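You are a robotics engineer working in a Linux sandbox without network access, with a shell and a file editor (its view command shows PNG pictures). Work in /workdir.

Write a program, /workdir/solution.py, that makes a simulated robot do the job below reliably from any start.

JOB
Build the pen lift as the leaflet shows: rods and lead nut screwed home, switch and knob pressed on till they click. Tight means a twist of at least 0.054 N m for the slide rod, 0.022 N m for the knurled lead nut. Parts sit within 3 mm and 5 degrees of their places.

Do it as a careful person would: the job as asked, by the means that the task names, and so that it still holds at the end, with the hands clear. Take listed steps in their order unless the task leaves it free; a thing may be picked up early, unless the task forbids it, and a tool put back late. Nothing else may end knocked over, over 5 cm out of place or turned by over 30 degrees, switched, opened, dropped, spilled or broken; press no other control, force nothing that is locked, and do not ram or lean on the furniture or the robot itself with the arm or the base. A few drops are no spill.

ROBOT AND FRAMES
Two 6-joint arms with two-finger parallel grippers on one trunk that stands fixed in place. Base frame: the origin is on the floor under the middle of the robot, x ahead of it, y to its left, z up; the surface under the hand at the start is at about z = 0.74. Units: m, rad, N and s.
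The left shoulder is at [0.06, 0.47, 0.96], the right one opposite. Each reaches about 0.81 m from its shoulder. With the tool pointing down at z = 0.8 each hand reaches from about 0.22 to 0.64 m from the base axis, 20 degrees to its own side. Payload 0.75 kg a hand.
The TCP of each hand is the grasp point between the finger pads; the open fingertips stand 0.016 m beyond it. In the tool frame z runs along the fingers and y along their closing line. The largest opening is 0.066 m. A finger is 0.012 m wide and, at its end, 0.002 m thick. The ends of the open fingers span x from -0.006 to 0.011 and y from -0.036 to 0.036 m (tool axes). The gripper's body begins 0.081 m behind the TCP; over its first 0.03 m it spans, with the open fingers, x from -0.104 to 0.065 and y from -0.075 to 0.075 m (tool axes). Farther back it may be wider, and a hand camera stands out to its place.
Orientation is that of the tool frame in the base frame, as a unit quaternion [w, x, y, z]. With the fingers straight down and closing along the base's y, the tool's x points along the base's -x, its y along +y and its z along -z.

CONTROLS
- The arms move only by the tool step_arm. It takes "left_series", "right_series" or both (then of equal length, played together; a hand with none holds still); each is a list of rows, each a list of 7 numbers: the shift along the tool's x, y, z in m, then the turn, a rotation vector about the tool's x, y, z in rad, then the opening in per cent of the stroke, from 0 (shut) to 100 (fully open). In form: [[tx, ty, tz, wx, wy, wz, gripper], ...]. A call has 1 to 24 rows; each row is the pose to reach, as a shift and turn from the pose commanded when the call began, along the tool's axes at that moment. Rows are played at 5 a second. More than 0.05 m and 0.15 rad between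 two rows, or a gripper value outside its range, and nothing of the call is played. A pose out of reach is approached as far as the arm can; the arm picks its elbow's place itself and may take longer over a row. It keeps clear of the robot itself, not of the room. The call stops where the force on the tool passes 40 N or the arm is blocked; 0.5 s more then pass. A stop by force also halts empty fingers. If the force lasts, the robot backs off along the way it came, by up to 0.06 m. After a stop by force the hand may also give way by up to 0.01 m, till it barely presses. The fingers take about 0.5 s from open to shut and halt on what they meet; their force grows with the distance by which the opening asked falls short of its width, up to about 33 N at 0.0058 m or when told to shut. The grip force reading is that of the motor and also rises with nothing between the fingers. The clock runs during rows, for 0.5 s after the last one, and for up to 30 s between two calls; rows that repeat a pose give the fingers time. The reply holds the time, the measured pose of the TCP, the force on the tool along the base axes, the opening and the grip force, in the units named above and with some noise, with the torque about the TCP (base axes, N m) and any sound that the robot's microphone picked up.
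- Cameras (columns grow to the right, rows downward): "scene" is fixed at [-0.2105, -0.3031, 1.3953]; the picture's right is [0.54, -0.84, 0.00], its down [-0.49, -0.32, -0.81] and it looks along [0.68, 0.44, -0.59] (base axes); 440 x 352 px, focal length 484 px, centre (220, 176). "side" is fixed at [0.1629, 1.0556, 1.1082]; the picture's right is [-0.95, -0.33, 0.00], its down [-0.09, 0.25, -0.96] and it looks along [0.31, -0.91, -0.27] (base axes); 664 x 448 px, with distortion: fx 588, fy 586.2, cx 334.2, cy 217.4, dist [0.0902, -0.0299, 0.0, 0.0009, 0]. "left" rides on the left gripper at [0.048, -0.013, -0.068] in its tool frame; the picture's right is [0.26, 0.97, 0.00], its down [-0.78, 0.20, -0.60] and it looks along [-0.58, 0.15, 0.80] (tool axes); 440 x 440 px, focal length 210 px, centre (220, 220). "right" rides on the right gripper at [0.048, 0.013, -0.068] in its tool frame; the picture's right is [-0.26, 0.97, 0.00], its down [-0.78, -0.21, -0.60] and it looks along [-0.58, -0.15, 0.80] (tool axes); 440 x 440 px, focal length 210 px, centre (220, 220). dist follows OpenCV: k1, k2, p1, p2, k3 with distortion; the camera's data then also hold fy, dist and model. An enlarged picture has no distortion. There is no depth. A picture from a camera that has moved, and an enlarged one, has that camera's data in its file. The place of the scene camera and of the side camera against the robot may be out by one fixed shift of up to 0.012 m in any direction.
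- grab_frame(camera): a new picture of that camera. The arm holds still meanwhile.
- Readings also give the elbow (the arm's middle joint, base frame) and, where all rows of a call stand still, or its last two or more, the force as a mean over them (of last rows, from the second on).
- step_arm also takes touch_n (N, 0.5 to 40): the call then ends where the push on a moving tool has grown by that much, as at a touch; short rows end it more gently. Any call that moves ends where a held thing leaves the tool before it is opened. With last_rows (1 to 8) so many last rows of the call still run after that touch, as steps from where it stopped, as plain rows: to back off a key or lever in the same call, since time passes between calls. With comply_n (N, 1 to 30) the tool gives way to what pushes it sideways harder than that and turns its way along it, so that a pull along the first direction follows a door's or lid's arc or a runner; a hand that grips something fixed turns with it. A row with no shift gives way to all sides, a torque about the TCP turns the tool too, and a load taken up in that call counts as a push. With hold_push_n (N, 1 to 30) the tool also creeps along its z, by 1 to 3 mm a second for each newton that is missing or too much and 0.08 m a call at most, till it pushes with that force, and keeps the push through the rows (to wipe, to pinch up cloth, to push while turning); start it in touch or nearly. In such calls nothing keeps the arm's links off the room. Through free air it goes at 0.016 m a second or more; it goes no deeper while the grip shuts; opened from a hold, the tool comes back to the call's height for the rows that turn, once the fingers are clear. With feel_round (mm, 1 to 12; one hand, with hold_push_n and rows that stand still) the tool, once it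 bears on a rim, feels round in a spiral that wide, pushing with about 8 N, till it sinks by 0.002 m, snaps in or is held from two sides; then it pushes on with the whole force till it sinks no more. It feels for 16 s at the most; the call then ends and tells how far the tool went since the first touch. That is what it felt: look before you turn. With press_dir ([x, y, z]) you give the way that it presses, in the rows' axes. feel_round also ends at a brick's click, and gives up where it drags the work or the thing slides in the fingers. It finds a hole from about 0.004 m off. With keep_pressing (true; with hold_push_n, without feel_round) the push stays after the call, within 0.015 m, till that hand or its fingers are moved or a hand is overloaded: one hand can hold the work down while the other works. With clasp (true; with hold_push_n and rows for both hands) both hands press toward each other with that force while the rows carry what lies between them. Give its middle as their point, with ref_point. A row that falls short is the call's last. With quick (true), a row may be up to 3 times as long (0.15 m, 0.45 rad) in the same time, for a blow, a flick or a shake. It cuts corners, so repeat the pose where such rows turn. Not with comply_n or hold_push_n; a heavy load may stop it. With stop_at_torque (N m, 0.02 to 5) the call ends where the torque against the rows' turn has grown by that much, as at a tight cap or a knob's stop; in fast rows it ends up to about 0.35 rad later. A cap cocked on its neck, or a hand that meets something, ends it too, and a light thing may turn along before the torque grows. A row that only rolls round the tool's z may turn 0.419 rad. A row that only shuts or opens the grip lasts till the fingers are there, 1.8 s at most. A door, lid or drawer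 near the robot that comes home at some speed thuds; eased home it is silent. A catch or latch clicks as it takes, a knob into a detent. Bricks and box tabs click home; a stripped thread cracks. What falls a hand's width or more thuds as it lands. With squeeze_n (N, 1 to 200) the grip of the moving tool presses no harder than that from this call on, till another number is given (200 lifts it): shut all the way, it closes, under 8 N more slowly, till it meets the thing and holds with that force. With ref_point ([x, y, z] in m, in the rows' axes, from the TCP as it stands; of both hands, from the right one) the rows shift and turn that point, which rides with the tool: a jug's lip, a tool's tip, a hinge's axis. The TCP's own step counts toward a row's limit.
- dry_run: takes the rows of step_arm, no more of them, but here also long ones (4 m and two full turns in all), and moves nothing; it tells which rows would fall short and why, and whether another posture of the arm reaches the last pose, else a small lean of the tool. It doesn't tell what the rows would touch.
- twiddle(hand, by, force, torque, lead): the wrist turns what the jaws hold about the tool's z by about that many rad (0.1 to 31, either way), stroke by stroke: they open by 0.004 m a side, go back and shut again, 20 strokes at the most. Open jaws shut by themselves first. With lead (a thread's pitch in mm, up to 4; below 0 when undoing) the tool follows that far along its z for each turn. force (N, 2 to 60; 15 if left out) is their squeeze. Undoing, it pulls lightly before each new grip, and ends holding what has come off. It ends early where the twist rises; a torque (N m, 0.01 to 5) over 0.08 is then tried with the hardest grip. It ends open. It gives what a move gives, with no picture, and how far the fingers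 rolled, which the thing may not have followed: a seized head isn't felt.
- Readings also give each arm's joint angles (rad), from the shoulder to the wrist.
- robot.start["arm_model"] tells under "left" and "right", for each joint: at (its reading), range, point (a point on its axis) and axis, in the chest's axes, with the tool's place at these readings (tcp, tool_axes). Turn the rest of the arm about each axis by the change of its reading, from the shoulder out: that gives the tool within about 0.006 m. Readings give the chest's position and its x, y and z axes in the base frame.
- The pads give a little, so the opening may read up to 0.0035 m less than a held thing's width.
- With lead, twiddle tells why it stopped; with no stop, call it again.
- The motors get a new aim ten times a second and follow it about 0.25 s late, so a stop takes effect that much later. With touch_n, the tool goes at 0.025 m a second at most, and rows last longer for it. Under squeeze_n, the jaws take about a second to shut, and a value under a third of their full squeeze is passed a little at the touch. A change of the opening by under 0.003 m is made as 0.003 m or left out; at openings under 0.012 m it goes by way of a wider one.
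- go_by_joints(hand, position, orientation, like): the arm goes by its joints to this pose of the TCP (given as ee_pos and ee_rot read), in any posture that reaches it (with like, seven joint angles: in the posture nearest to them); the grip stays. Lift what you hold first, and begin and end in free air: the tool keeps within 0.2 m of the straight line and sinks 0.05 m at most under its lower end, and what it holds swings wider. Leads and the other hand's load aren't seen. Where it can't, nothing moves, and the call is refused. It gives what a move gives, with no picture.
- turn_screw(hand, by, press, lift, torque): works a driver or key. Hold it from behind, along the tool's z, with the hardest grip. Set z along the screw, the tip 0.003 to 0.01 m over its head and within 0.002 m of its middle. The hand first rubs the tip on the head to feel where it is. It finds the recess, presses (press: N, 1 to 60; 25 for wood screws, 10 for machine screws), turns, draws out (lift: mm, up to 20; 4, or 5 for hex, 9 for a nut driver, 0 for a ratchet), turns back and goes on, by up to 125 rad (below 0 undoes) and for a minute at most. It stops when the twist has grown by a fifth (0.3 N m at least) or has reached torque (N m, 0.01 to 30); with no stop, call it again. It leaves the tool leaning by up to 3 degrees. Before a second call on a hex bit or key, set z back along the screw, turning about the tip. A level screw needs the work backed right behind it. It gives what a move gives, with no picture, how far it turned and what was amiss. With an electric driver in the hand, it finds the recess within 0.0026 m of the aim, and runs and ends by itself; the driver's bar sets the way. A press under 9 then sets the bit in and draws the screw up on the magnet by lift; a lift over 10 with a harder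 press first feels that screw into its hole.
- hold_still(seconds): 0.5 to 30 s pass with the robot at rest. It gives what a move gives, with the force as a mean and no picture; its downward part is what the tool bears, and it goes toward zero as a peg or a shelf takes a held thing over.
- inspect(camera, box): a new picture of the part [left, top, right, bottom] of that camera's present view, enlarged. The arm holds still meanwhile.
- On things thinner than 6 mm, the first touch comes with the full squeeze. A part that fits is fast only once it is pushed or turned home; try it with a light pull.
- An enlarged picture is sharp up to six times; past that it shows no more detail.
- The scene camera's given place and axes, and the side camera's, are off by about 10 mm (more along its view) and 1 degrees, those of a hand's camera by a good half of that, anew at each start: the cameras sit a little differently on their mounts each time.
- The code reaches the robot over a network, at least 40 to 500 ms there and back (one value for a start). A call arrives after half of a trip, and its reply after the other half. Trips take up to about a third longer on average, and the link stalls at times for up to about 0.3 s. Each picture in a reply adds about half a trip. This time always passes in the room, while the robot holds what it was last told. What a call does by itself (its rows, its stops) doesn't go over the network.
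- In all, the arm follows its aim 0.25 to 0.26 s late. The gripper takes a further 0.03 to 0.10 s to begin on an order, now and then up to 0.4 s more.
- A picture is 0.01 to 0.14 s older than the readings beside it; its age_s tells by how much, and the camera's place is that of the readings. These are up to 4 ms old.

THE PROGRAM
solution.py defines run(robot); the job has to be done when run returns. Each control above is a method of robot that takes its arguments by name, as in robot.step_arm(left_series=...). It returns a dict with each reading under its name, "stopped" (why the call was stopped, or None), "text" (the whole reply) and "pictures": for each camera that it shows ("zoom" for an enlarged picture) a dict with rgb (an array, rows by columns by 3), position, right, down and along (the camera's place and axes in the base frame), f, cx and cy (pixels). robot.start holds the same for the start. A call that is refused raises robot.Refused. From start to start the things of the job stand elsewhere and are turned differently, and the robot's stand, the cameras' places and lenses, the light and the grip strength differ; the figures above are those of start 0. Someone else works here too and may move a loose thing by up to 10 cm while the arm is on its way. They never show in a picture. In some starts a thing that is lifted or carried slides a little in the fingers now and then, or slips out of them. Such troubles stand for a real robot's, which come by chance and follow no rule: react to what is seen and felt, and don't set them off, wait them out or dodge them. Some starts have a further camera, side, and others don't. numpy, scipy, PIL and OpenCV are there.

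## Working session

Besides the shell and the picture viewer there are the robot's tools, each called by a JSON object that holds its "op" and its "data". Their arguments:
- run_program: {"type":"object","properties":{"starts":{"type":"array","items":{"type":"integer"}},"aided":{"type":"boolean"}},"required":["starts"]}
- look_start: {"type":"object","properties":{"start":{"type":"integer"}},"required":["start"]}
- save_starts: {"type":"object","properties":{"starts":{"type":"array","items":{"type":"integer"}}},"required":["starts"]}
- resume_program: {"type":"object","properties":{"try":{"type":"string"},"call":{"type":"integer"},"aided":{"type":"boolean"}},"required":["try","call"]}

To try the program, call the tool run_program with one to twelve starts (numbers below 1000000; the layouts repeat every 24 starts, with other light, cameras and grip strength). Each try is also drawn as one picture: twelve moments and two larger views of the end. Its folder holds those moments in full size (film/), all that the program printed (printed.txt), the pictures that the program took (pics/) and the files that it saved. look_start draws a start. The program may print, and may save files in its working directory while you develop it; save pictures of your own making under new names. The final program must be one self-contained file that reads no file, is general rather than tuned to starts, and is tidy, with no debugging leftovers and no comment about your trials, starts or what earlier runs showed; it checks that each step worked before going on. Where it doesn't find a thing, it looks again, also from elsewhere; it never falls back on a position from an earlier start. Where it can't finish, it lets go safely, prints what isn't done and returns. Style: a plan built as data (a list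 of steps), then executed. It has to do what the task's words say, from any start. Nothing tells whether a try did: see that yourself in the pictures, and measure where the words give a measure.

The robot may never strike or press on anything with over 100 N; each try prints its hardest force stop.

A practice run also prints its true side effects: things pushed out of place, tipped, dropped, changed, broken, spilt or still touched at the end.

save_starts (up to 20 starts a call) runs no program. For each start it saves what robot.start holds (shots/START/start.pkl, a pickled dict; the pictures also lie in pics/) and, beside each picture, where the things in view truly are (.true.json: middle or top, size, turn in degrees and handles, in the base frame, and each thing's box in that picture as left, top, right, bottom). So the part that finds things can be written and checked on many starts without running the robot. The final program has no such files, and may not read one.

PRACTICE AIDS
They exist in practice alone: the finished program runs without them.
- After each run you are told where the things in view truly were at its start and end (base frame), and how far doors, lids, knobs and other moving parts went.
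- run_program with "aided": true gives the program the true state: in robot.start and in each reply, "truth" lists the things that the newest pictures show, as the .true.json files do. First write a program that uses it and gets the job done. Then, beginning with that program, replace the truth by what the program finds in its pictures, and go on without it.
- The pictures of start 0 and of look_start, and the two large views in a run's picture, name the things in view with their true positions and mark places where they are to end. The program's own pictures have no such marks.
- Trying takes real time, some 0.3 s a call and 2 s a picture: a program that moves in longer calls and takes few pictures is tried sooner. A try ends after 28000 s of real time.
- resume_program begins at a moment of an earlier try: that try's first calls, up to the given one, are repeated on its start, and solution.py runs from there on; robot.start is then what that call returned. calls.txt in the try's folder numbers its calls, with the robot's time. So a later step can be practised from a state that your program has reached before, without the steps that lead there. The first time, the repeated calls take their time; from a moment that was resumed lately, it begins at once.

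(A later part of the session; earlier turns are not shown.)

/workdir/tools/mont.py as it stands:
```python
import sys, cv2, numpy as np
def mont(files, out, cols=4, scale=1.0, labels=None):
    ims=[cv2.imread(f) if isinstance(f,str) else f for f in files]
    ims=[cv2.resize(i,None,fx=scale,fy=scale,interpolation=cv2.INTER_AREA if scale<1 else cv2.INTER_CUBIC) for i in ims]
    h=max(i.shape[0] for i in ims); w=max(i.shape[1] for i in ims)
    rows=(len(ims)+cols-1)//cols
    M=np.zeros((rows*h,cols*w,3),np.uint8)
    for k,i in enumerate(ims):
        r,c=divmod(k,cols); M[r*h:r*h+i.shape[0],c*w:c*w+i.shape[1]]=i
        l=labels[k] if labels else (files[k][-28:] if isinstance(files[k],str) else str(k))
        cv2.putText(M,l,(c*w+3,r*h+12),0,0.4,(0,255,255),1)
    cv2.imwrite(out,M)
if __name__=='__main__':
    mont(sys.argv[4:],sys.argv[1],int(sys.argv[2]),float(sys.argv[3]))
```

```bash
cd /workdir; d=$(ls -d runs/* | tail -1); cat $d/printed.txt; ls $d/pics | wc -l
```

```text
/workdir/runs/004_start0 2
goj t 1.1 w 0.7 p [418.8 228.5 950.3] err [-1.2 -1.5  0.3] rot [0.34 0.23 0.34] F [2.9, -1.9, 6.1] [] None
clock: 1.1
left_ee_pos: [0.4188, 0.2285, 0.9503]
left_ee_rot: [-0.002, -0.003, 1.0, 0.003]
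left_ft_force: [2.9, -1.9, 6.1]
left_torque: [0.12, 0.28, 0.03]
left_gripper_width: 0.0659
left_finger_force: 0.0
left_joint angles: [0.593, 0.295, 0.0, 1.545, -0.002, 1.309, 0.599]
left_elbow: [0.1799, 0.389, 1.23]
right_ee_pos: [0.3454, -0.0785, 0.9919]
right_ee_rot: [-0.004, -0.001, 1.0, -0.006]
right_ft_force: [2.9, 3.8, 2.5]
right_torque: [-0.21, 0.17, -0.02]
right_gripper_width: 0.0659
right_finger_force: 0.0
right_joint angles: [0.941, 0.464, 0.0, 1.14, 0.002, 1.553, 0.939]
right_elbow: [0.1701, -0.3178, 1.202]
chest position: [-0.0001, 0.0, 0.9598]
chest axes: [[1.0, 0.0, 0.0], [0.0, 1.0, 0.0], [0.0, 0.0, 1.0]]
hold t 4.0 w 1.9 p [419.  229.2 948.7] err [-1.  -0.8 -1.3] rot [0.34 0.34 0.34] F [0.8, -0.5, 5.2] [] None
clock: 4.0
left_ee_pos: [0.419, 0.2292, 0.9487]
left_ee_rot: [-0.003, -0.003, 1.0, 0.003]
left_ft_force: [0.8, -0.5, 5.2]
left_mean force: [1.29, -1.53, 5.3]
left_torque: [0.14, 0.28, 0.05]
left_gripper_width: 0.0659
left_finger_force: 0.1
left_joint angles: [0.592, 0.298, 0.0, 1.546, -0.002, 1.306, 0.597]
left_elbow: [0.18, 0.3889, 1.229]
right_ee_pos: [0.3454, -0.0786, 0.9918]
right_ee_rot: [-0.004, -0.001, 1.0, -0.006]
right_ft_force: [1.4, 2.4, 1.8]
right_mean force: [2.56, 3.62, 2.06]
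right_torque: [-0.14, 0.15, 0.02]
right_gripper_width: 0.0659
right_finger_force: 0.2
right_joint angles: [0.941, 0.464, 0.0, 1.14, 0.0, 1.553, 0.939]
right_elbow: [0.1701, -0.3178, 1.202]
chest position: [-0.0001, 0.0, 0.9598]
chest axes: [[1.0, 0.0, 0.0], [0.0, 1.0, 0.0], [0.0, 0.0, 1.0]]
mv t 5.4 w 2.6 p [418.6 229.1 899.8] err [-1.4 -0.9 -0.2] rot [0.34 0.23 0.34] F [1.7, -1.5, 5.3] [] None
clock: 5.4
left_ee_pos: [0.4186, 0.2291, 0.8998]
left_ee_rot: [-0.002, -0.003, 1.0, 0.003]
left_ft_force: [1.7, -1.5, 5.3]
left_torque: [0.16, 0.25, 0.03]
left_gripper_width: 0.0659
left_finger_force: 0.0
left_joint angles: [0.592, 0.351, 0.0, 1.637, -0.002, 1.159, 0.597]
left_elbow: [0.192, 0.3809, 1.2209]
right_ee_pos: [0.3454, -0.0786, 0.9917]
right_ee_rot: [-0.004, -0.001, 1.0, -0.006]
right_ft_force: [2.5, 3.2, 1.5]
right_torque: [-0.13, 0.17, -0.01]
right_gripper_width: 0.0659
right_finger_force: 0.1
right_joint angles: [0.941, 0.464, 0.0, 1.14, 0.0, 1.552, 0.939]
right_elbow: [0.1701, -0.3178, 1.202]
left joints allow a turn about the tool's z of: [3.491, -2.443]
chest position: [-0.0001, 0.0, 0.9598]
chest axes: [[1.0, 0.0, 0.0], [0.0, 1.0, 0.0], [0.0, 0.0, 1.0]]
hold t 8.2 w 3.9 p [418.3 229.4 898.4] err [-1.7 -0.6 -1.6] rot [0.34 0.34 0.34] F [0.1, -1.8, 4.7] [] None
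s0+1 t 9.3 w 4.4 p [418.2 229.7 897.9] err [-2.8 -0.3 -2.1] rot [0.34 0.46 0.34] F [-4.6, 1.7, 3.3] [] None
s0+1 t 10.3 w 4.9 p [418.5 230.5 896.6] err [-3.5  0.5 -3.4] rot [0.46 0.57 0.34] F [-7.4, 4.3, 1.2] [] None
s0+1 t 11.4 w 5.3 p [419.2 231.4 895.3] err [-3.8  1.4 -4.7] rot [0.57 0.69 0.23] F [-12.2, 8.5, -1.4] [] None
s0+1 t 12.5 w 6.0 p [419.8 231.2 895.5] err [-4.2  1.2 -4.5] rot [0.46 0.57 0.23] F [-13.9, 9.0, -1.6] [] None
s0+1 t 13.5 w 6.5 p [421.1 231.  895.4] err [-3.9  1.  -4.6] rot [0.46 0.69 0.23] F [-13.6, 8.3, -1.3] [] None
s0+1 t 14.6 w 7.0 p [421.4 230.9 895.5] err [-4.6  0.9 -4.5] rot [0.46 0.57 0.23] F [-11.4, 7.5, -1.5] [] None
s0-1 t 15.6 w 7.5 p [421.6 230.9 895.6] err [-3.4  0.9 -4.4] rot [0.46 0.57 0.23] F [-9.0, 6.1, 0.5] [] None
s0-1 t 16.6 w 7.9 p [421.8 230.8 895.6] err [-2.2  0.8 -4.4] rot [0.46 0.57 0.23] F [-7.6, 5.1, -0.5] [] None
s0-1 t 17.6 w 8.5 p [421.8 230.8 895.6] err [-1.2  0.8 -4.4] rot [0.46 0.57 0.23] F [-2.7, 0.5, 1.6] [] None
s0-1 t 18.7 w 9.0 p [421.7 230.8 895.4] err [-0.3  0.8 -4.6] rot [0.46 0.57 0.23] F [4.2, -2.4, 3.6] [] None
s0-1 t 19.7 w 9.5 p [421.1 230.5 895. ] err [ 0.1  0.5 -5. ] rot [0.57 0.69 0.23] F [6.7, -2.9, 3.2] [] None
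s0-1 t 20.7 w 9.9 p [420.4 230.9 894.4] err [ 0.4  0.9 -5.6] rot [0.57 0.8  0.23] F [6.8, -4.6, 3.2] [] None
s1+1 t 21.8 w 10.5 p [419.  231.5 892.7] err [-1.   0.5 -7.3] rot [0.8  1.03 0.23] F [8.2, -5.3, 2.5] [] None
s1+1 t 22.9 w 11.2 p [418.6 231.7 892. ] err [-1.4 -0.3 -8. ] rot [0.8  1.03 0.23] F [7.9, -5.9, 2.4] [] None
s1+1 t 24.0 w 11.7 p [418.4 231.9 891.8] err [-1.6 -1.1 -8.2] rot [0.8  1.03 0.23] F [6.2, -4.5, 2.4] [] None
s1+1 t 25.1 w 12.2 p [417.8 233.  891. ] err [-2.2 -1.  -9. ] rot [0.92 1.15 0.23] F [9.3, -6.3, 1.6] [] None
s1+1 t 26.1 w 12.6 p [418.  234.7 890. ] err [ -2.   -0.3 -10. ] rot [0.92 1.26 0.23] F [9.4, -6.6, 1.3] [] None
s1+1 t 27.1 w 13.1 p [417.6 235.1 889.5] err [ -2.4  -0.9 -10.5] rot [1.03 1.26 0.23] F [8.9, -7.0, 1.3] [] None
s1-1 t 28.2 w 13.8 p [417.3 235.2 889.5] err [ -2.7   0.2 -10.5] rot [1.03 1.26 0.23] F [6.2, -5.0, 0.0] [] None
s1-1 t 29.3 w 14.3 p [417.3 235.3 889.5] err [ -2.7   1.3 -10.5] rot [1.03 1.26 0.23] F [2.3, -1.0, -1.8] [] None
s1-1 t 30.3 w 14.8 p [417.3 235.3 889.5] err [ -2.7   2.3 -10.5] rot [1.03 1.26 0.23] F [0.3, 0.1, -2.0] [] None
s1-1 t 31.4 w 15.4 p [417.3 235.2 889.7] err [ -2.7   3.2 -10.3] rot [1.03 1.26 0.23] F [-2.5, 3.3, -1.6] [] None
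s1-1 t 32.5 w 16.0 p [417.4 235.  889.8] err [ -2.6   4.  -10.2] rot [1.03 1.26 0.23] F [-4.3, 3.9, -2.1] [] None
s1-1 t 33.6 w 16.7 p [416.9 233.7 890.4] err [-3.1  3.7 -9.6] rot [0.92 1.26 0.23] F [-8.1, 5.7, -2.7] [] None
s2+1 t 34.6 w 17.2 p [416.8 233.7 890.6] err [ -3.2   3.7 -10.4] rot [1.03 1.26 0.23] F [-6.4, 4.5, -4.5] [] None
s2+1 t 35.7 w 17.7 p [416.5 233.8 890.9] err [ -3.5   3.8 -11.1] rot [1.03 1.37 0.23] F [-7.5, 7.0, -4.0] [] None
s2+1 t 36.7 w 18.3 p [416.9 233.7 890.9] err [ -3.1   3.7 -12.1] rot [1.03 1.37 0.23] F [-7.1, 5.2, -3.7] [] None
s2+1 t 37.8 w 18.7 p [416.5 233.8 891.3] err [ -3.5   3.8 -12.7] rot [1.15 1.49 0.23] F [-6.7, 5.0, -4.8] [] None
s2+1 t 38.8 w 19.4 p [416.7 233.1 892. ] err [ -3.3   3.1 -13. ] rot [1.03 1.37 0.23] F [-7.6, 5.9, -4.4] [] None
s2+1 t 39.8 w 19.8 p [416.6 233.1 892.4] err [ -3.4   3.1 -13.6] rot [1.15 1.49 0.23] F [-7.6, 4.6, -3.3] [] None
s2-1 t 41.0 w 20.3 p [416.6 232.7 892.6] err [ -3.4   2.7 -12.4] rot [1.15 1.37 0.23] F [-6.3, 4.0, -4.3] [] None
s2-1 t 42.1 w 20.8 p [416.9 232.5 893. ] err [ -3.1   2.5 -11. ] rot [1.15 1.37 0.23] F [-3.5, 2.9, -1.7] [] None
s2-1 t 43.1 w 21.3 p [417.  232.4 893.1] err [-3.   2.4 -9.9] rot [1.03 1.37 0.23] F [-3.7, 2.6, -1.0] [] None
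s2-1 t 44.2 w 21.9 p [417.6 232.1 893.2] err [-2.4  2.1 -8.8] rot [1.03 1.15 0.23] F [1.1, -0.3, 0.6] [] None
s2-1 t 45.2 w 22.5 p [417.9 231.8 893.3] err [-2.1  1.8 -7.7] rot [0.92 1.15 0.23] F [0.1, 1.0, 1.4] [] None
s2-1 t 46.3 w 22.9 p [418.3 231.6 893.2] err [-1.7  1.6 -6.8] rot [0.8  1.03 0.23] F [4.2, -1.9, 1.6] [] None
mv t 47.7 w 23.6 p [465.8 232.3 894.2] err [-4.2  2.3 -5.8] rot [0.57 0.69 0.34] F [-16.3, 8.1, -1.4] [] None
hold t 50.5 w 24.8 p [467.2 232.  894.4] err [-2.8  2.  -5.6] rot [0.46 0.69 0.34] F [-12.7, 7.0, -1.5] [] None
mv t 52.0 w 25.8 p [418.9 232.5 882. ] err [ -1.1   2.5 -18. ] rot [1.49 2.06 0.23] F [15.9, -9.2, -1.1] [] None
hold t 54.8 w 27.0 p [417.3 232.9 881.6] err [ -2.7   2.9 -18.4] rot [1.49 2.06 0.23] F [12.6, -7.9, -2.3] [] None
mv t 56.2 w 28.0 p [416.6 280.5 884.5] err [ -3.4   0.5 -15.5] rot [1.26 1.95 0.  ] F [13.1, -8.0, -1.2] [] None
hold t 59.0 w 29.3 p [416.3 281.3 884.8] err [ -3.7   1.3 -15.2] rot [1.15 1.95 0.  ] F [12.4, -6.9, -2.3] [] None
mv t 60.5 w 30.5 p [416.5 234.2 895.1] err [-3.5  4.2 -4.9] rot [0.46 0.57 0.  ] F [-13.1, 9.0, -2.0] [] None
hold t 63.4 w 31.9 p [417.  232.9 895.1] err [-3.   2.9 -4.9] rot [ 0.46  0.57 -0.11] F [-10.3, 7.4, -0.5] [] None
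mv t 64.8 w 32.7 p [419.9 230.4 850. ] err [-0.1  0.4  0. ] rot [ 0.11  0.11 -0.11] F [3.2, -1.8, 5.6] [] None
hold t 67.6 w 33.9 p [419.4 230.8 848.7] err [-0.6  0.8 -1.3] rot [ 0.23  0.23 -0.11] F [1.8, -0.8, 5.1] [] None
mv t 69.1 w 34.6 p [414.1 234.5 878.6] err [ -5.9   4.5 -21.4] rot [1.6  2.41 0.  ] F [-1.2, 0.9, -8.1] [] None
hold t 72.0 w 35.9 p [414.6 234.1 880.2] err [ -5.4   4.1 -19.8] rot [1.6  2.29 0.  ] F [0.6, 0.7, -7.0] [] None
8
```

```bash
cd /workdir; mkdir -p src exp; cat > src/a_kin.py <<'E'
import time

import cv2
import numpy as np
from scipy import ndimage
from scipy.optimize import least_squares
from scipy.spatial.transform import Rotation

EX, EY, EZ = np.eye(3)
MM = 0.001


# ---------------------------------------------------------------- geometry

def unit(v):
    return v / np.maximum(np.linalg.norm(v, axis=-1, keepdims=True), 1e-12)


def norm(v):
    return float(np.linalg.norm(v))


def wrap(a, period=2 * np.pi):
    return (a + period / 2) % period - period / 2


def turn(w):
    """Rotation matrix of a rotation vector."""
    return cv2.Rodrigues(np.asarray(w, float))[0]


def turn_vector(R):
    return Rotation.from_matrix(R).as_rotvec()


def frame(p=(0, 0, 0), R=None):
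    T = np.eye(4)
    T[:3, 3] = p
    if R is not None:
        T[:3, :3] = R
    return T


def inv(T):
    return frame(-T[:3, :3].T @ T[:3, 3], T[:3, :3].T)


def apply(T, points):
    return np.asarray(points, float) @ T[:3, :3].T + T[:3, 3]


def shifted(T, d):
    return frame(T[:3, 3] + d, T[:3, :3])


def angle_between(a, b):
    return float(np.arctan2(norm(np.cross(a, b)), np.dot(a, b)))


def swing(a, b):
    """The smallest rotation that takes direction a to direction b."""
    axis = np.cross(a, b)
    if norm(axis) < 1e-9:
        axis = np.cross(a, EX if abs(a[0]) < 0.9 else EY)
    return turn(unit(axis) * angle_between(a, b))


def blend(A, B, s):
    R = turn(s * turn_vector(B[:3, :3] @ A[:3, :3].T)) @ A[:3, :3]
    return frame(A[:3, 3] + s * (B[:3, 3] - A[:3, 3]), R)


def heading(a):
    return np.array([np.cos(a), np.sin(a), 0.0])


def tool_axes(azimuth, pitch=0.0):
    """Fingers down and the camera on the side `azimuth`; pitch > 0 lifts the camera over the fingers."""
    return turn(EZ * azimuth) @ np.diag([1.0, -1.0, -1.0]) @ turn(EY * pitch)


# ---------------------------------------------------------------- arm kinematics

class Kinematics:
    """A six-joint arm with a spherical wrist, measured from the robot's own arm model."""
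    JOINTS = [0, 1, 3, 4, 5, 6]

    def __init__(self, start, hand):
        model = start["arm_model"][hand]
        at = np.array(model["at"])[self.JOINTS]
        points = np.array(model["point"])[self.JOINTS]
        axes = np.array(model["axis"])[self.JOINTS]
        self.low, self.high = np.array(model["range"])[self.JOINTS].T
        self.side = float(np.sign(axes[0, 2]))
        self.shoulder = points[1] + np.round(start["chest position"], 3)
        upper = points[2] - points[1]
        self.upper = norm(upper)
        self.fore = round(norm(points[4] - points[2]), 3)
        self.hand = norm(np.array(model["tcp"]) - points[4])
        self.crank = np.arctan2(upper @ heading(self.side * at[0]), upper[2]) - at[1]

    def chain(self, q):
        """The tool's pose, and a point on each joint's axis with that axis."""
        s = self.side
        R1 = turn(EZ * s * q[0])
        R3 = R1 @ turn(EY * (q[1] + q[2]))
        R4 = R3 @ turn(EZ * s * q[3])
        R5 = R4 @ turn(EY * q[4])
        elbow = self.shoulder + R1 @ turn(EY * (q[1] + self.crank))[:, 2] * self.upper
        wrist = elbow + R3[:, 2] * self.fore
        T = frame(wrist + R5[:, 2] * self.hand, R5 @ turn(EZ * s * q[5]))
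        points = np.array([self.shoulder, self.shoulder, elbow, wrist, wrist, wrist])
        axes = np.array([s * EZ, R1[:, 1], R1[:, 1], s * R3[:, 2], R4[:, 1], s * R5[:, 2]])
        return T, points, axes

    def forward(self, q):
        return self.chain(q)[0]

    def jacobian(self, q):
        T, points, axes = self.chain(q)
        return np.vstack([np.cross(axes, T[:3, 3] - points).T, axes.T])

    def inverse(self, T, stretch=0.992, margin=0.03):
        """Joint angles for a tool pose (elbow up, wrist not flipped), or None."""
        d = T[:3, 3] - T[:3, 2] * self.hand - self.shoulder
        reach = norm(d)
        if not 0.16 < reach < stretch * (self.upper + self.fore):
            return None
        yaw = np.arctan2(d[1], d[0])
        bend = np.arccos((reach ** 2 - self.upper ** 2 - self.fore ** 2) / (2 * self.upper * self.fore))
        lean = (np.arctan2(np.hypot(d[0], d[1]), d[2])
                - np.arctan2(self.fore * np.sin(bend), self.upper + self.fore * np.cos(bend)))
        W = (turn(EZ * yaw) @ turn(EY * (lean + bend))).T @ T[:3, :3]
        q = np.array([self.side * yaw, lean - self.crank, bend + self.crank,
                      self.side * np.arctan2(W[1, 2], W[0, 2]), np.arccos(np.clip(W[2, 2], -1, 1)),
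                      self.side * np.arctan2(W[2, 1], -W[2, 0])])
        return q if np.all(q > self.low + margin) and np.all(q < self.high - margin) else None
E
cat > exp/e1.py <<'E'

import pickle
class Raw:
    def __init__(s, robot, hand):
        s.robot, s.hand = robot, hand; s.k = Kinematics(robot.start, hand)
        s.q = np.array(robot.start[hand+'_joint angles'])[s.k.JOINTS]; s.sync(s.q)
    def rec(s, r, tag):
        LOG.append(dict(tag=tag, hand=s.hand, cmd=s.q.copy(), wall=time.time(), **{k: v for k, v in r.items() if k not in ('truth',)}))
        return r
    def sync(s, q):
        T = s.k.forward(q); x = Rotation.from_matrix(T[:3,:3]).as_quat(); s.q = q
        return s.rec(s.robot.go_by_joints(hand=s.hand, position=T[:3,3].tolist(), orientation=[float(x[3]), *x[:3].tolist()], like=np.insert(q,2,0).tolist()), 'sync')
    def go(s, q, g=100, tag='go', nmin=2):
        n = nmin
        while True:
            qs = [s.q + (q-s.q)*i/n for i in range(n+1)]; Ts = [s.k.forward(x) for x in qs]
            if all(norm(a[:3,3]-b[:3,3])<0.045 and norm(turn_vector(a[:3,:3].T@b[:3,:3]))<0.125 for a,b in zip(Ts,Ts[1:])): break
            n += 1
        for i in range(0, n, 12):
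            rows = [[*(inv(Ts[i])@T)[:3,3].tolist(), *turn_vector((inv(Ts[i])@T)[:3,:3]).tolist(), g] for T in Ts[i+1:i+13]]
            r = s.robot.step_arm(**{s.hand+'_series': rows})
        s.q = q
        return s.rec(r, tag)
LOG=[]
def run(robot):
    rng=np.random.default_rng(1)
    A={h:Raw(robot,h) for h in ('left','right')}
    print(robot.dry_run(left_series=[[0,0,0.01,0,0,0,100],[-0.6,0,0,0,0,0,100]])['text'])
    try:
      for h,o,sg in (('left','right',1),('right','left',-1)):
        A[o].go(A[o].k.inverse(frame([0.3,-sg*0.6,1.05],tool_axes(np.pi))))
        a=A[h]; az=np.pi
        for i in range(40):
            while True:
                p=np.array([rng.uniform(0.28,0.52),rng.uniform(-0.05,0.55) if sg>0 else rng.uniform(-0.25,0.2),rng.uniform(0.95,0.995)])
                az2=az+rng.uniform(-1.5,1.5)
                R=turn(np.r_[rng.normal(0,0.3,2),0])@tool_axes(az2)
                q=a.k.inverse(frame(p,R))
                look=R@np.array([-.58,0,.8]); hit=p+look*0.3/max(0.01,-look[2])
                if q is not None and 0.3<hit[0]<0.8 and -0.15<hit[1]<0.5 and q[4]>0.4: break
            az=az2
            a.go(q)
            a.rec(robot.grab_frame(camera=h),'pic')
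    finally:
        pickle.dump(dict(log=LOG,start=robot.start),open('log.pkl','wb'))
E
cat src/a_kin.py exp/e1.py > solution.py; python3 - <<'E'
import sys,pickle; sys.path.insert(0,'/workdir')
from solution import *
st=pickle.load(open('/workdir/shots/0/start.pkl','rb'))
for h in ('left','right'):
    k=Kinematics(st,h); q=np.array(st['arm_model'][h]['at'])[k.JOINTS]; print(k.upper,k.fore,k.hand,k.crank); print(k.forward(q).round(4), st['arm_model'][h]['tcp'],st['arm_model'][h]['tool_axes'], k.inverse(k.forward(q))-q)
E
```

```text
0.30583886280196637 0.3 0.19971286888931317 0.19601898851003827
[[-1.000e+00  9.000e-04 -9.100e-03  3.654e-01]
 [ 8.000e-04  1.000e+00  7.700e-03  2.033e-01]
 [ 9.100e-03  7.700e-03 -9.999e-01  1.004e+00]
 [ 0.000e+00  0.000e+00  0.000e+00  1.000e+00]] [0.3655, 0.2033, 0.044] [[-1.0, 0.0, 0.0083], [0.0001, 1.0, 0.0077], [-0.0083, 0.0077, -0.9999]] [ 0.00000000e+00 -1.11022302e-16 -2.22044605e-16  7.42678488e-18
  4.44089210e-16  1.11022302e-16]
0.3058813005072392 0.3 0.19972135589365497 0.1959737862988059
[[-1.     -0.0023 -0.0094  0.3452]
 [-0.0022  0.9999 -0.0115 -0.0784]
 [ 0.0095 -0.0115 -0.9999  0.9923]
 [ 0.      0.      0.      1.    ]] [0.3453, -0.0784, 0.0322] [[-1.0, -0.0014, 0.0088], [-0.0015, 0.9999, -0.0115], [-0.0088, -0.0115, -0.9999]] [ 1.11022302e-16  0.00000000e+00  2.22044605e-16  2.16840434e-18
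 -2.22044605e-16  1.11022302e-16]
```

{"op": "run_program", "data": {"starts": [0,24,48,13], "aided": true}}

```text
start 0: the program ran to its end; ended at 297 s after 182 calls; force stops 0; side effects: none; picture: runs/005_start0/film.png
truly, at the start (base frame, m): pen lift base middle [0.507, 0.233, 0.755], turned -102.0 degrees; lead screw motor middle [0.67, 0.546, 0.817], turned -27.0 degrees; pen carriage middle [0.373, 0.44, 0.759], turned -90.0 degrees; stop sleeve middle [0.504, 0.496, 0.766], turned -147.0 degrees; linear bearing middle [0.298, -0.144, 0.754], turned -13.0 degrees; rubber bumper middle [0.47, 0.058, 0.754], turned -90.0 degrees; stop sleeve middle [0.443, 0.473, 0.766], turned -90.0 degrees; linear bearing middle [0.409, -0.076, 0.763], turned 63.0 degrees; rubber bumper middle [0.47, 0.0, 0.754], turned -90.0 degrees; top bridge middle [0.406, 0.055, 0.763], turned -153.0 degrees; red-sealed bearing middle [0.47, -0.056, 0.758], turned -90.0 degrees; plotter pen middle [0.447, 0.386, 0.803], turned -90.0 degrees; copper pen weight middle [0.609, 0.165, 0.747], turned -172.0 degrees; slide rod middle [0.511, 0.453, 0.81], turned -90.0 degrees; slide rod middle [0.511, 0.388, 0.81], turned -90.0 degrees; knurled lead nut middle [0.272, -0.073, 0.748], turned 53.0 degrees
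truly, at the end (base frame, m): pen lift base middle [0.507, 0.233, 0.755], turned -102.0 degrees; lead screw motor middle [0.67, 0.546, 0.817], turned -27.0 degrees; pen carriage middle [0.373, 0.44, 0.759], turned -90.0 degrees; stop sleeve middle [0.504, 0.496, 0.766], turned -147.0 degrees; linear bearing middle [0.298, -0.144, 0.754], turned -13.0 degrees; rubber bumper middle [0.47, 0.058, 0.754], turned -90.0 degrees; stop sleeve middle [0.443, 0.473, 0.766], turned -90.0 degrees; linear bearing middle [0.409, -0.076, 0.763], turned 63.0 degrees; rubber bumper middle [0.47, 0.0, 0.754], turned -90.0 degrees; top bridge middle [0.406, 0.055, 0.763], turned -153.0 degrees; red-sealed bearing middle [0.47, -0.056, 0.758], turned -90.0 degrees; plotter pen middle [0.447, 0.386, 0.803], turned -90.0 degrees; copper pen weight middle [0.609, 0.165, 0.747], turned -172.0 degrees; slide rod middle [0.511, 0.453, 0.81], turned -90.0 degrees; slide rod middle [0.511, 0.388, 0.81], turned -90.0 degrees; knurled lead nut middle [0.272, -0.073, 0.748], turned 53.0 degrees
left hand would fall short: row 2 (row 2: the arm is stretched; short by 0.42 m and 0.0 rad; no clear posture reaches the last pose from here)

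start 24: the program ran to its end; ended at 238 s after 182 calls; force stops 0; side effects: none; picture: runs/005_start24/film.png
truly, at the start (base frame, m): pen lift base middle [0.507, 0.233, 0.755], turned -102.0 degrees; lead screw motor middle [0.67, 0.546, 0.817], turned -27.0 degrees; pen carriage middle [0.373, 0.44, 0.759], turned -90.0 degrees; stop sleeve middle [0.504, 0.496, 0.766], turned -147.0 degrees; linear bearing middle [0.298, -0.144, 0.754], turned -13.0 degrees; rubber bumper middle [0.47, 0.058, 0.754], turned -90.0 degrees; stop sleeve middle [0.443, 0.473, 0.766], turned -90.0 degrees; linear bearing middle [0.409, -0.076, 0.763], turned 63.0 degrees; rubber bumper middle [0.47, 0.0, 0.754], turned -90.0 degrees; top bridge middle [0.406, 0.055, 0.763], turned -153.0 degrees; red-sealed bearing middle [0.47, -0.056, 0.758], turned -90.0 degrees; plotter pen middle [0.447, 0.386, 0.803], turned -90.0 degrees; copper pen weight middle [0.609, 0.165, 0.747], turned -172.0 degrees; slide rod middle [0.511, 0.453, 0.81], turned -90.0 degrees; slide rod middle [0.511, 0.388, 0.81], turned -90.0 degrees; knurled lead nut middle [0.272, -0.073, 0.748], turned 53.0 degrees
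truly, at the end (base frame, m): pen lift base middle [0.507, 0.233, 0.755], turned -102.0 degrees; lead screw motor middle [0.67, 0.546, 0.817], turned -27.0 degrees; pen carriage middle [0.373, 0.44, 0.759], turned -90.0 degrees; stop sleeve middle [0.504, 0.496, 0.766], turned -147.0 degrees; linear bearing middle [0.298, -0.144, 0.754], turned -13.0 degrees; rubber bumper middle [0.47, 0.058, 0.754], turned -90.0 degrees; stop sleeve middle [0.443, 0.473, 0.766], turned -90.0 degrees; linear bearing middle [0.409, -0.076, 0.763], turned 63.0 degrees; rubber bumper middle [0.47, 0.0, 0.754], turned -90.0 degrees; top bridge middle [0.406, 0.055, 0.763], turned -153.0 degrees; red-sealed bearing middle [0.47, -0.056, 0.758], turned -90.0 degrees; plotter pen middle [0.447, 0.386, 0.803], turned -90.0 degrees; copper pen weight middle [0.609, 0.165, 0.747], turned -172.0 degrees; slide rod middle [0.511, 0.453, 0.81], turned -90.0 degrees; slide rod middle [0.511, 0.388, 0.81], turned -90.0 degrees; knurled lead nut middle [0.272, -0.073, 0.748], turned 53.0 degrees
left hand would fall short: row 2 (row 2: the arm is stretched; short by 0.431 m and 0.0 rad; no clear posture reaches the last pose from here)

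start 48: the program ran to its end; ended at 297 s after 182 calls; force stops 0; side effects: none; picture: runs/005_start48/film.png
truly, at the start (base frame, m): pen lift base middle [0.507, 0.233, 0.755], turned -102.0 degrees; lead screw motor middle [0.67, 0.546, 0.817], turned -27.0 degrees; pen carriage middle [0.373, 0.44, 0.759], turned -90.0 degrees; stop sleeve middle [0.504, 0.496, 0.766], turned -147.0 degrees; linear bearing middle [0.298, -0.144, 0.754], turned -13.0 degrees; rubber bumper middle [0.47, 0.058, 0.754], turned -90.0 degrees; stop sleeve middle [0.443, 0.473, 0.766], turned -90.0 degrees; linear bearing middle [0.409, -0.076, 0.763], turned 63.0 degrees; rubber bumper middle [0.47, 0.0, 0.754], turned -90.0 degrees; top bridge middle [0.406, 0.055, 0.763], turned -153.0 degrees; red-sealed bearing middle [0.47, -0.056, 0.758], turned -90.0 degrees; plotter pen middle [0.447, 0.386, 0.803], turned -90.0 degrees; copper pen weight middle [0.609, 0.165, 0.747], turned -172.0 degrees; slide rod middle [0.511, 0.453, 0.81], turned -90.0 degrees; slide rod middle [0.511, 0.388, 0.81], turned -90.0 degrees; knurled lead nut middle [0.272, -0.073, 0.748], turned 53.0 degrees
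truly, at the end (base frame, m): pen lift base middle [0.507, 0.233, 0.755], turned -102.0 degrees; lead screw motor middle [0.67, 0.546, 0.817], turned -27.0 degrees; pen carriage middle [0.373, 0.44, 0.759], turned -90.0 degrees; stop sleeve middle [0.504, 0.496, 0.766], turned -147.0 degrees; linear bearing middle [0.298, -0.144, 0.754], turned -13.0 degrees; rubber bumper middle [0.47, 0.058, 0.754], turned -90.0 degrees; stop sleeve middle [0.443, 0.473, 0.766], turned -90.0 degrees; linear bearing middle [0.409, -0.076, 0.763], turned 63.0 degrees; rubber bumper middle [0.47, 0.0, 0.754], turned -90.0 degrees; top bridge middle [0.406, 0.055, 0.763], turned -153.0 degrees; red-sealed bearing middle [0.47, -0.056, 0.758], turned -90.0 degrees; plotter pen middle [0.447, 0.386, 0.803], turned -90.0 degrees; copper pen weight middle [0.609, 0.165, 0.747], turned -172.0 degrees; slide rod middle [0.511, 0.453, 0.81], turned -90.0 degrees; slide rod middle [0.511, 0.388, 0.81], turned -90.0 degrees; knurled lead nut middle [0.272, -0.073, 0.748], turned 53.0 degrees
left hand would fall short: row 2 (row 2: the arm is stretched; short by 0.428 m and 0.0 rad; no clear posture reaches the last pose from here)

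start 13: the program ran to its end; ended at 241 s after 182 calls; force stops 0; side effects: none; picture: runs/005_start13/film.png
truly, at the start (base frame, m): pen lift base middle [0.44, 0.171, 0.755], turned -90.0 degrees; lead screw motor middle [0.538, 0.321, 0.817], turned -111.0 degrees; pen carriage middle [0.323, 0.394, 0.759], turned -85.0 degrees; stop sleeve middle [0.334, 0.266, 0.757], turned -18.0 degrees; linear bearing middle [0.558, 0.068, 0.754], turned 147.0 degrees; rubber bumper middle [0.295, -0.108, 0.754], turned 109.0 degrees; stop sleeve middle [0.39, 0.432, 0.766], turned -85.0 degrees; linear bearing middle [0.422, 0.06, 0.754], turned -108.0 degrees; rubber bumper middle [0.42, -0.05, 0.754], turned -90.0 degrees; top bridge middle [0.337, 0.027, 0.759], turned -74.0 degrees; red-sealed bearing middle [0.42, -0.106, 0.758], turned -90.0 degrees; plotter pen middle [0.401, 0.346, 0.803], turned -85.0 degrees; copper pen weight middle [0.609, -0.105, 0.747], turned -94.0 degrees; slide rod middle [0.46, 0.417, 0.81], turned -85.0 degrees; slide rod middle [0.465, 0.353, 0.81], turned -85.0 degrees; knurled lead nut middle [0.543, 0.221, 0.748], turned -139.0 degrees
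truly, at the end (base frame, m): pen lift base middle [0.44, 0.171, 0.755], turned -90.0 degrees; lead screw motor middle [0.538, 0.321, 0.817], turned -111.0 degrees; pen carriage middle [0.323, 0.394, 0.759], turned -85.0 degrees; stop sleeve middle [0.334, 0.266, 0.757], turned -18.0 degrees; linear bearing middle [0.558, 0.068, 0.754], turned 147.0 degrees; rubber bumper middle [0.295, -0.108, 0.754], turned 109.0 degrees; stop sleeve middle [0.39, 0.432, 0.766], turned -85.0 degrees; linear bearing middle [0.422, 0.06, 0.754], turned -108.0 degrees; rubber bumper middle [0.42, -0.05, 0.754], turned -90.0 degrees; top bridge middle [0.337, 0.027, 0.759], turned -74.0 degrees; red-sealed bearing middle [0.42, -0.106, 0.758], turned -90.0 degrees; plotter pen middle [0.401, 0.346, 0.803], turned -85.0 degrees; copper pen weight middle [0.609, -0.105, 0.747], turned -94.0 degrees; slide rod middle [0.46, 0.417, 0.81], turned -85.0 degrees; slide rod middle [0.465, 0.353, 0.81], turned -85.0 degrees; knurled lead nut middle [0.543, 0.221, 0.748], turned -139.0 degrees
left hand would fall short: row 2 (row 2: the arm is stretched; short by 0.421 m and 0.0 rad; no clear posture reaches the last pose from here)
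```

```bash
cd /workdir; ls runs; python3 - <<'E'
import pickle,glob
for d in sorted(glob.glob('runs/*/log.pkl')):
    L=pickle.load(open(d,'rb'))['log']; print(d,len(L),L[0]['wall']%10000,L[-1]['wall']%10000,L[-1]['clock'],[round(b['wall']-a['wall'],1) for a,b in zip(L[5:15],L[6:16])])
E
df -h /workdir
```

```text
003_start0
004_start0
005_start0
005_start13
005_start24
005_start48
Filesystem      Size  Used Avail Use% Mounted on
/dev/vda        252G  1.8G   80G   3% /Traceback (most recent call last):
  File "<stdin>", line 3, in <module>
KeyError: 'clock'
```

```bash
cd /workdir; python3 - <<'E'
import pickle,glob
for d in sorted(glob.glob('runs/*/log.pkl')):
    L=pickle.load(open(d,'rb'))['log']; print(d,len(L),L[0]['wall']%10000,L[-1]['wall']%10000,[round(b['wall']-a['wall'],1) for a,b in zip(L[5:15],L[6:16])])
print({k:v for k,v in L[-1].items() if k!='pictures'})
E
python3 tools/mont.py view/m.png 4 1 $(ls runs/005_start0/pics/*left.png | sed -n '2,9p')
```

```text
runs/005_start0/log.pkl 164 6065.776141405106 6258.751866340637 [0.6, 1.0, 1.0, 1.4, 0.7, 1.1, 0.7, 1.4, 0.6, 7.8]
runs/005_start13/log.pkl 164 6065.583139657974 6239.0388879776 [0.7, 1.0, 0.5, 1.1, 0.7, 0.9, 0.6, 1.4, 0.6, 7.2]
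runs/005_start24/log.pkl 164 6063.072932958603 6231.944193840027 [0.6, 0.8, 0.5, 1.0, 0.7, 1.0, 0.6, 1.5, 0.5, 8.2]
runs/005_start48/log.pkl 164 6065.984583616257 6261.08744931221 [0.6, 1.0, 0.8, 1.2, 0.8, 1.1, 0.8, 1.4, 0.7, 9.1]
{'tag': 'pic', 'hand': 'right', 'cmd': array([ 0.99011214,  0.46887685,  1.26805798, -0.19947985,  1.56561918,
       -0.02720859]), 'wall': 1798076261.0874493, 'stopped': None, 'text': 'taken', 'taken': ''}
```

View /workdir/view/m.png

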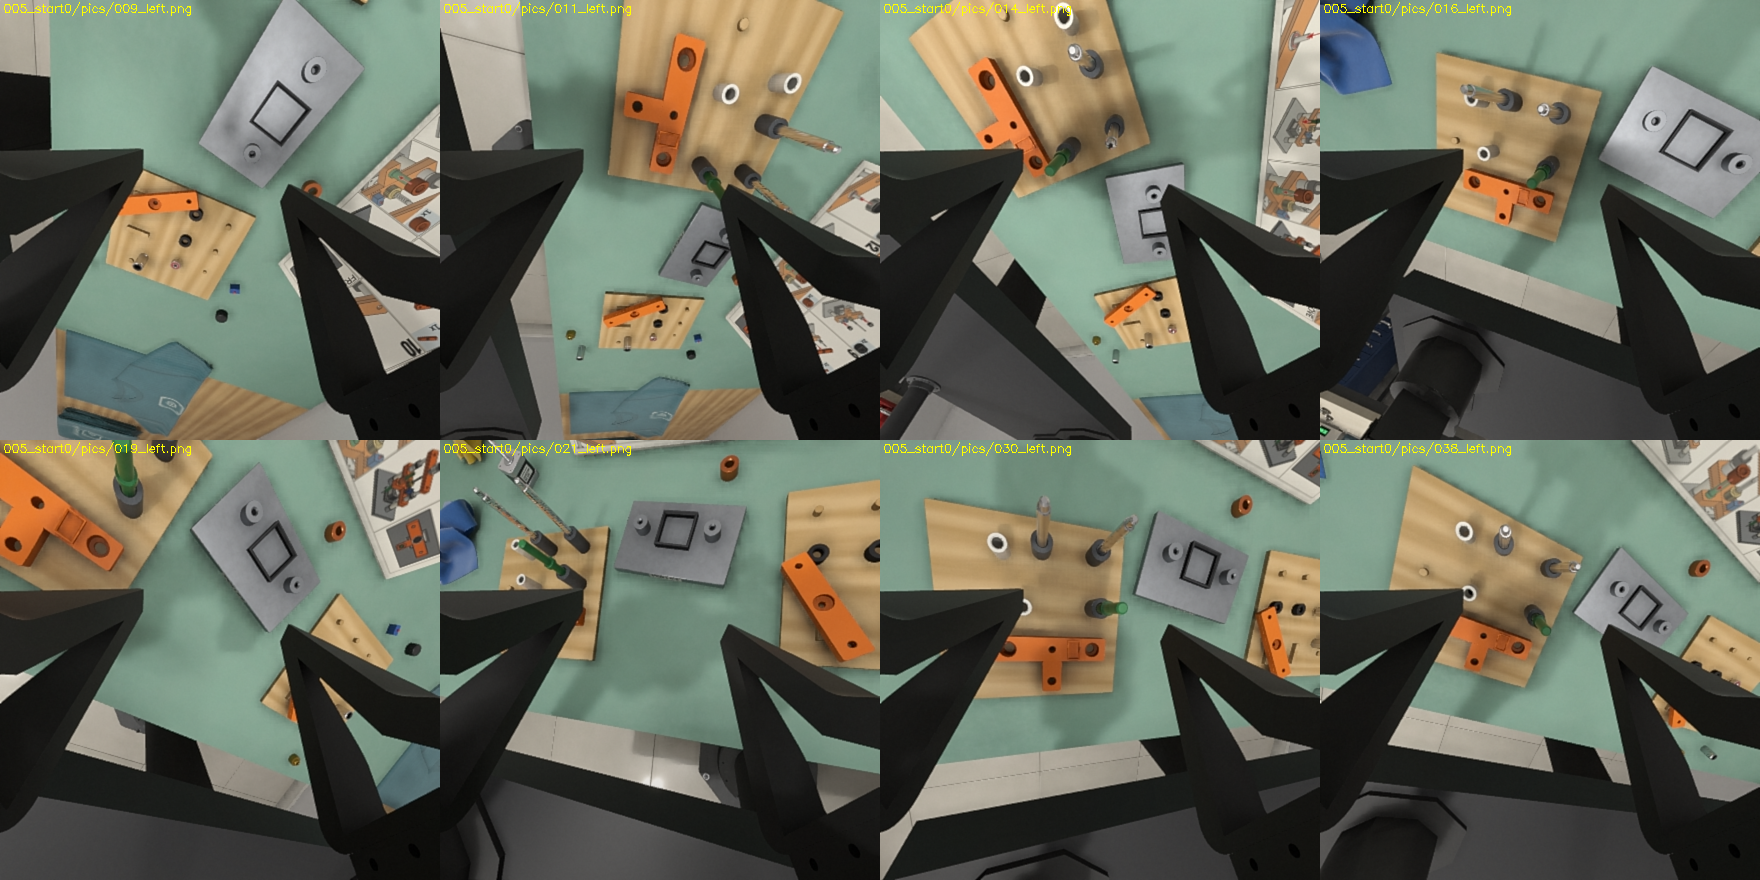

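```bash
cd /workdir; cat > tools/fr.py <<'E'
import sys,pickle,glob
exec(open('/workdir/src/a_kin.py').read())
np.set_printoptions(precision=1,suppress=True,linewidth=200)
for d in sorted(glob.glob('runs/005*/log.pkl')):
    D=pickle.load(open(d,'rb')); L=D['log']
    for h in ('left','right'):
        k=Kinematics(D['start'],h)
        G=[r for r in L if r['hand']==h and r['tag']=='go']
        q=np.array([np.array(r[h+'_joint angles'])[k.JOINTS] for r in G]); c=np.array([r['cmd'] for r in G])
        e=(q-c)[1:]*1000; dq=np.diff(c,axis=0); q=q[1:]
        if 'start0' in d and h=='left':
            for a,b,cc,r in list(zip(e,dq,q,G[1:]))[:22]:
                tau=k.jacobian(cc).T@np.r_[r[h+'_ft_force'],r[h+'_torque']]
                print(a,np.sign(b).astype(int),cc,tau*10)
        out=[]
        for j in range(6):
            ok=np.abs(dq[:,j])>0.05
            A=np.c_[np.ones(len(e)),np.sign(dq[:,j])]
            x=np.linalg.lstsq(A[ok],e[ok,j],rcond=None)[0]; out.append('%s %.1f'%(x,np.std(A[ok]@x-e[ok,j])))
        print(d[5:16],h,' | '.join(out))
E
python3 tools/fr.py
```

```text
[ -2.4  39.1 -10.2   1.6   4.7  -4.9] [-1 -1  1 -1 -1 -1] [ 0.2 -0.1  2.1 -0.   1.1 -1.4] [  3.3  -5.9 -44.1   2.4 -23.1   0.6]
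[-6.  -1.3 23.8  2.2 -8.3  5. ] [ 1  1 -1 -1  1 -1] [ 0.2  0.4  1.3 -0.   1.5 -2. ] [-5.2 16.6 51.  -0.7 30.3  0.4]
[-2.3 37.9  0.1  4.5  2.6  6.5] [ 1 -1  1 -1 -1 -1] [ 0.4  0.3  1.6 -0.3  1.3 -2.7] [  9.1  -6.8 -50.2  -1.6 -31.    0.5]
[ -7.5  35.3 -11.1   1.8  12.8 -13.7] [ 1 -1  1  1 -1  1] [ 0.5 -0.1  2.2 -0.2  0.7 -1.9] [  1.7   1.8 -40.5  -3.4 -21.8  -0.8]
[ -4.6   3.1  11.8   5.1 -10.1  -0.6] [ 1  1 -1 -1  1  1] [ 1.2  0.2  1.9 -0.8  1.2 -1.8] [-15.    3.   38.6  10.4  19.9  -0.1]
[  3.   35.5  -5.6  -2.2   4.9 -11.3] [-1 -1  1  1 -1  1] [-0.1 -0.1  2.2  0.4  0.7  2.7] [ -2.1   3.7 -36.7   3.1 -21.2  -0.8]
[-2.5  2.7  9.3 -0.2  4.6  4.8] [ 1  1 -1 -1  1 -1] [ 0.1  0.   1.9  0.1  1.  -2.9] [-3.9  7.4 27.8 -1.3 15.   0.8]
[-4.7  4.2 12.9  3.2  2.1 -8.4] [ 1  1 -1 -1  1  1] [ 0.8  0.5  1.2 -0.3  1.3 -2. ] [-11.6  19.   58.    4.6  39.4  -0.1]
[  5.9  50.  -11.9  -7.    0.7   3.7] [-1 -1  1  1  1 -1] [ 0.1  0.4  1.3  0.   1.4 -2.3] [ -1.7  -7.  -54.5  -0.8 -42.4   0.3]
[ 0.7 33.4 -9.2 -4.6 10.7 -6.9] [ 1 -1  1  1 -1  1] [ 0.1 -0.1  2.   0.1  1.1 -2. ] [  0.7  -4.6 -44.1   0.2 -24.7  -0.6]
[-1.5 -1.  14.2 -7.7 -1.  -3.9] [ 1  1 -1  1  1  1] [ 0.4  0.2  1.6  0.1  1.3 -0.4] [ 0.5 14.4 52.3 -3.4 27.6 -0.5]
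[ 4.  27.4 -7.2 -3.9  6.9  4.7] [-1 -1  1  1 -1 -1] [ 0.2 -0.3  2.3  0.2  1.  -1.7] [ -0.9  -0.8 -37.1   2.6 -20.4  -0. ]
[ -5.3   0.6  14.8   3.2  -4.4 -13.2] [ 1  1 -1 -1  1  1] [ 0.6  0.1  1.8 -0.   1.4  0.2] [-3.2 11.  46.7 -0.8 21.5  0.1]
[-1.5 29.4 -4.   4.   8.5  8.3] [ 1 -1  1 -1 -1 -1] [ 0.9 -0.3  2.3 -0.5  0.9 -0. ] [  7.7  -1.1 -38.1  -4.1 -20.    0.4]
[ 12.5  24.7  -5.4 -15.1  11.9  25.1] [-1 -1  1  1 -1 -1] [ 0.1 -0.5  2.6 -0.4  0.4 -2. ] [  4.8  -4.4 -44.9  -1.  -19.9   0.9]
[-2.3 20.4 13.9  0.7 -3.4 -5.4] [ 1 -1 -1  1  1  1] [ 0.4 -0.5  2.4 -0.3  1.1 -0.7] [-2.1 18.6 22.7 -0.2 -3.5 -0.6]
[-3.9  1.5 18.   4.1  0.2 -7.4] [ 1  1 -1  1  1  1] [ 1.2  0.7  0.9 -0.2  1.4  1.4] [-9.8 29.5 64.8  1.3 46.3 -0.7]
[11.  27.3 -8.9  1.2 10.7 11.4] [-1 -1  1  1 -1 -1] [ 0.3 -0.2  2.2 -0.2  1.  -0.4] [  8.9  -2.2 -40.    0.5 -22.1  -0.3]
[ -2.2 -12.6  28.3  -4.4   0.3  -2.2] [ 1  1 -1  1  1  1] [ 0.6  0.1  1.7 -0.   1.1  0. ] [ 1.  13.7 47.9  0.3 24.3 -0.9]
[-3.6 10.4  8.9 -2.4 -0.5 -6. ] [ 1 -1 -1  1  1  1] [0.8 0.1 1.7 0.1 1.4 0.6] [ 1.   9.1 21.  -1.5  6.9 -0.2]
[ 6.8  0.7 18.6 -8.1  2.8 14. ] [-1  1 -1  1 -1 -1] [ 0.2  0.3  1.5  0.2  1.2 -1.4] [ 7.7 18.  54.  -3.4 34.   0. ]
[-3.6  2.5 20.3  0.2 -7.8 -9.8] [ 1  1 -1 -1  1  1] [0.8 0.4 1.3 0.1 1.6 0.1] [-0.6 18.3 56.1 -3.  33.  -0.2]
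005_start0/ left [ 0.8 -4.5] 3.1 | [ 19.3 -16.5] 7.0 | [  3.8 -10.3] 7.6 | [-0.3 -4.6] 3.2 | [ 2.4 -4.9] 4.9 | [-1.  -6.5] 5.6
005_start0/ right [ 0.6 -3.5] 2.0 | [ 23.1 -18.8] 4.1 | [ 6.7 -7.7] 6.0 | [-0.4 -5.5] 3.1 | [ 1.3 -5.7] 4.5 | [ 0.2 -5.2] 3.3
005_start13 left [ 0.8 -3.9] 2.1 | [ 19.1 -16.4] 5.9 | [ 3.4 -8.9] 4.2 | [-0.1 -5.7] 3.1 | [ 1.9 -4.5] 4.0 | [-0.9 -6.7] 3.5
005_start13 right [ 0.3 -3.6] 1.5 | [ 22.8 -20.1] 4.3 | [ 8.4 -9.6] 6.8 | [-1.  -5.9] 2.8 | [ 0.3 -6.6] 5.2 | [-1.  -5.7] 3.5
005_start24 left [-0.1 -4.1] 1.6 | [ 19.5 -15.9] 5.3 | [ 3.6 -9.6] 4.1 | [ 1.3 -4.3] 3.1 | [ 1.8 -4.7] 4.2 | [-1.7 -5.3] 3.5
005_start24 right [-0.1 -4. ] 1.7 | [ 23.3 -20.2] 3.4 | [ 7.1 -9.5] 4.3 | [-0.1 -5.1] 2.5 | [ 1.1 -5.2] 3.7 | [-1.3 -5.5] 3.1
005_start48 left [ 0.5 -4. ] 2.4 | [ 17.8 -16.5] 5.8 | [  5.5 -11.7] 5.8 | [ 0.1 -5. ] 3.4 | [ 1.2 -4.8] 5.2 | [-0.6 -5.2] 4.6
005_start48 right [ 0.5 -3.8] 2.2 | [ 22.7 -19.4] 4.6 | [ 7.3 -8.6] 7.1 | [-0.5 -5.2] 2.9 | [ 1.3 -4.9] 4.4 | [ 0.1 -4.7] 3.4
```

```bash
cd /workdir; cat > tools/proj.py <<'E'
import sys,pickle,glob
sys.path.insert(0,'/workdir/tools')
exec(open('/workdir/src/a_kin.py').read())
from mont import mont
ims=[]
for d in ('runs/005_start0','runs/005_start24','runs/005_start48'):
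    D=pickle.load(open(d+'/log.pkl','rb')); L=[r for r in D['log'] if r['tag']=='pic']
    for r in (L[0],L[2],L[6],L[45]):
        p=r['pictures'][r['hand']]; im=p['rgb'][:,:,::-1].copy()
        R=np.array([p['right'],p['down'],p['along']])
        for t in D['start']['truth']:
            x=R@(np.array(t['centre'])-p['position'])
            if x[2]>0: cv2.circle(im,(int(x[0]/x[2]*p['f']+220),int(x[1]/x[2]*p['f']+220)),3,(255,0,255),-1)
        ims.append(im)
mont(ims,'view/m.png',4,0.8)
E
python3 tools/proj.py
```

```text
(no output)
```

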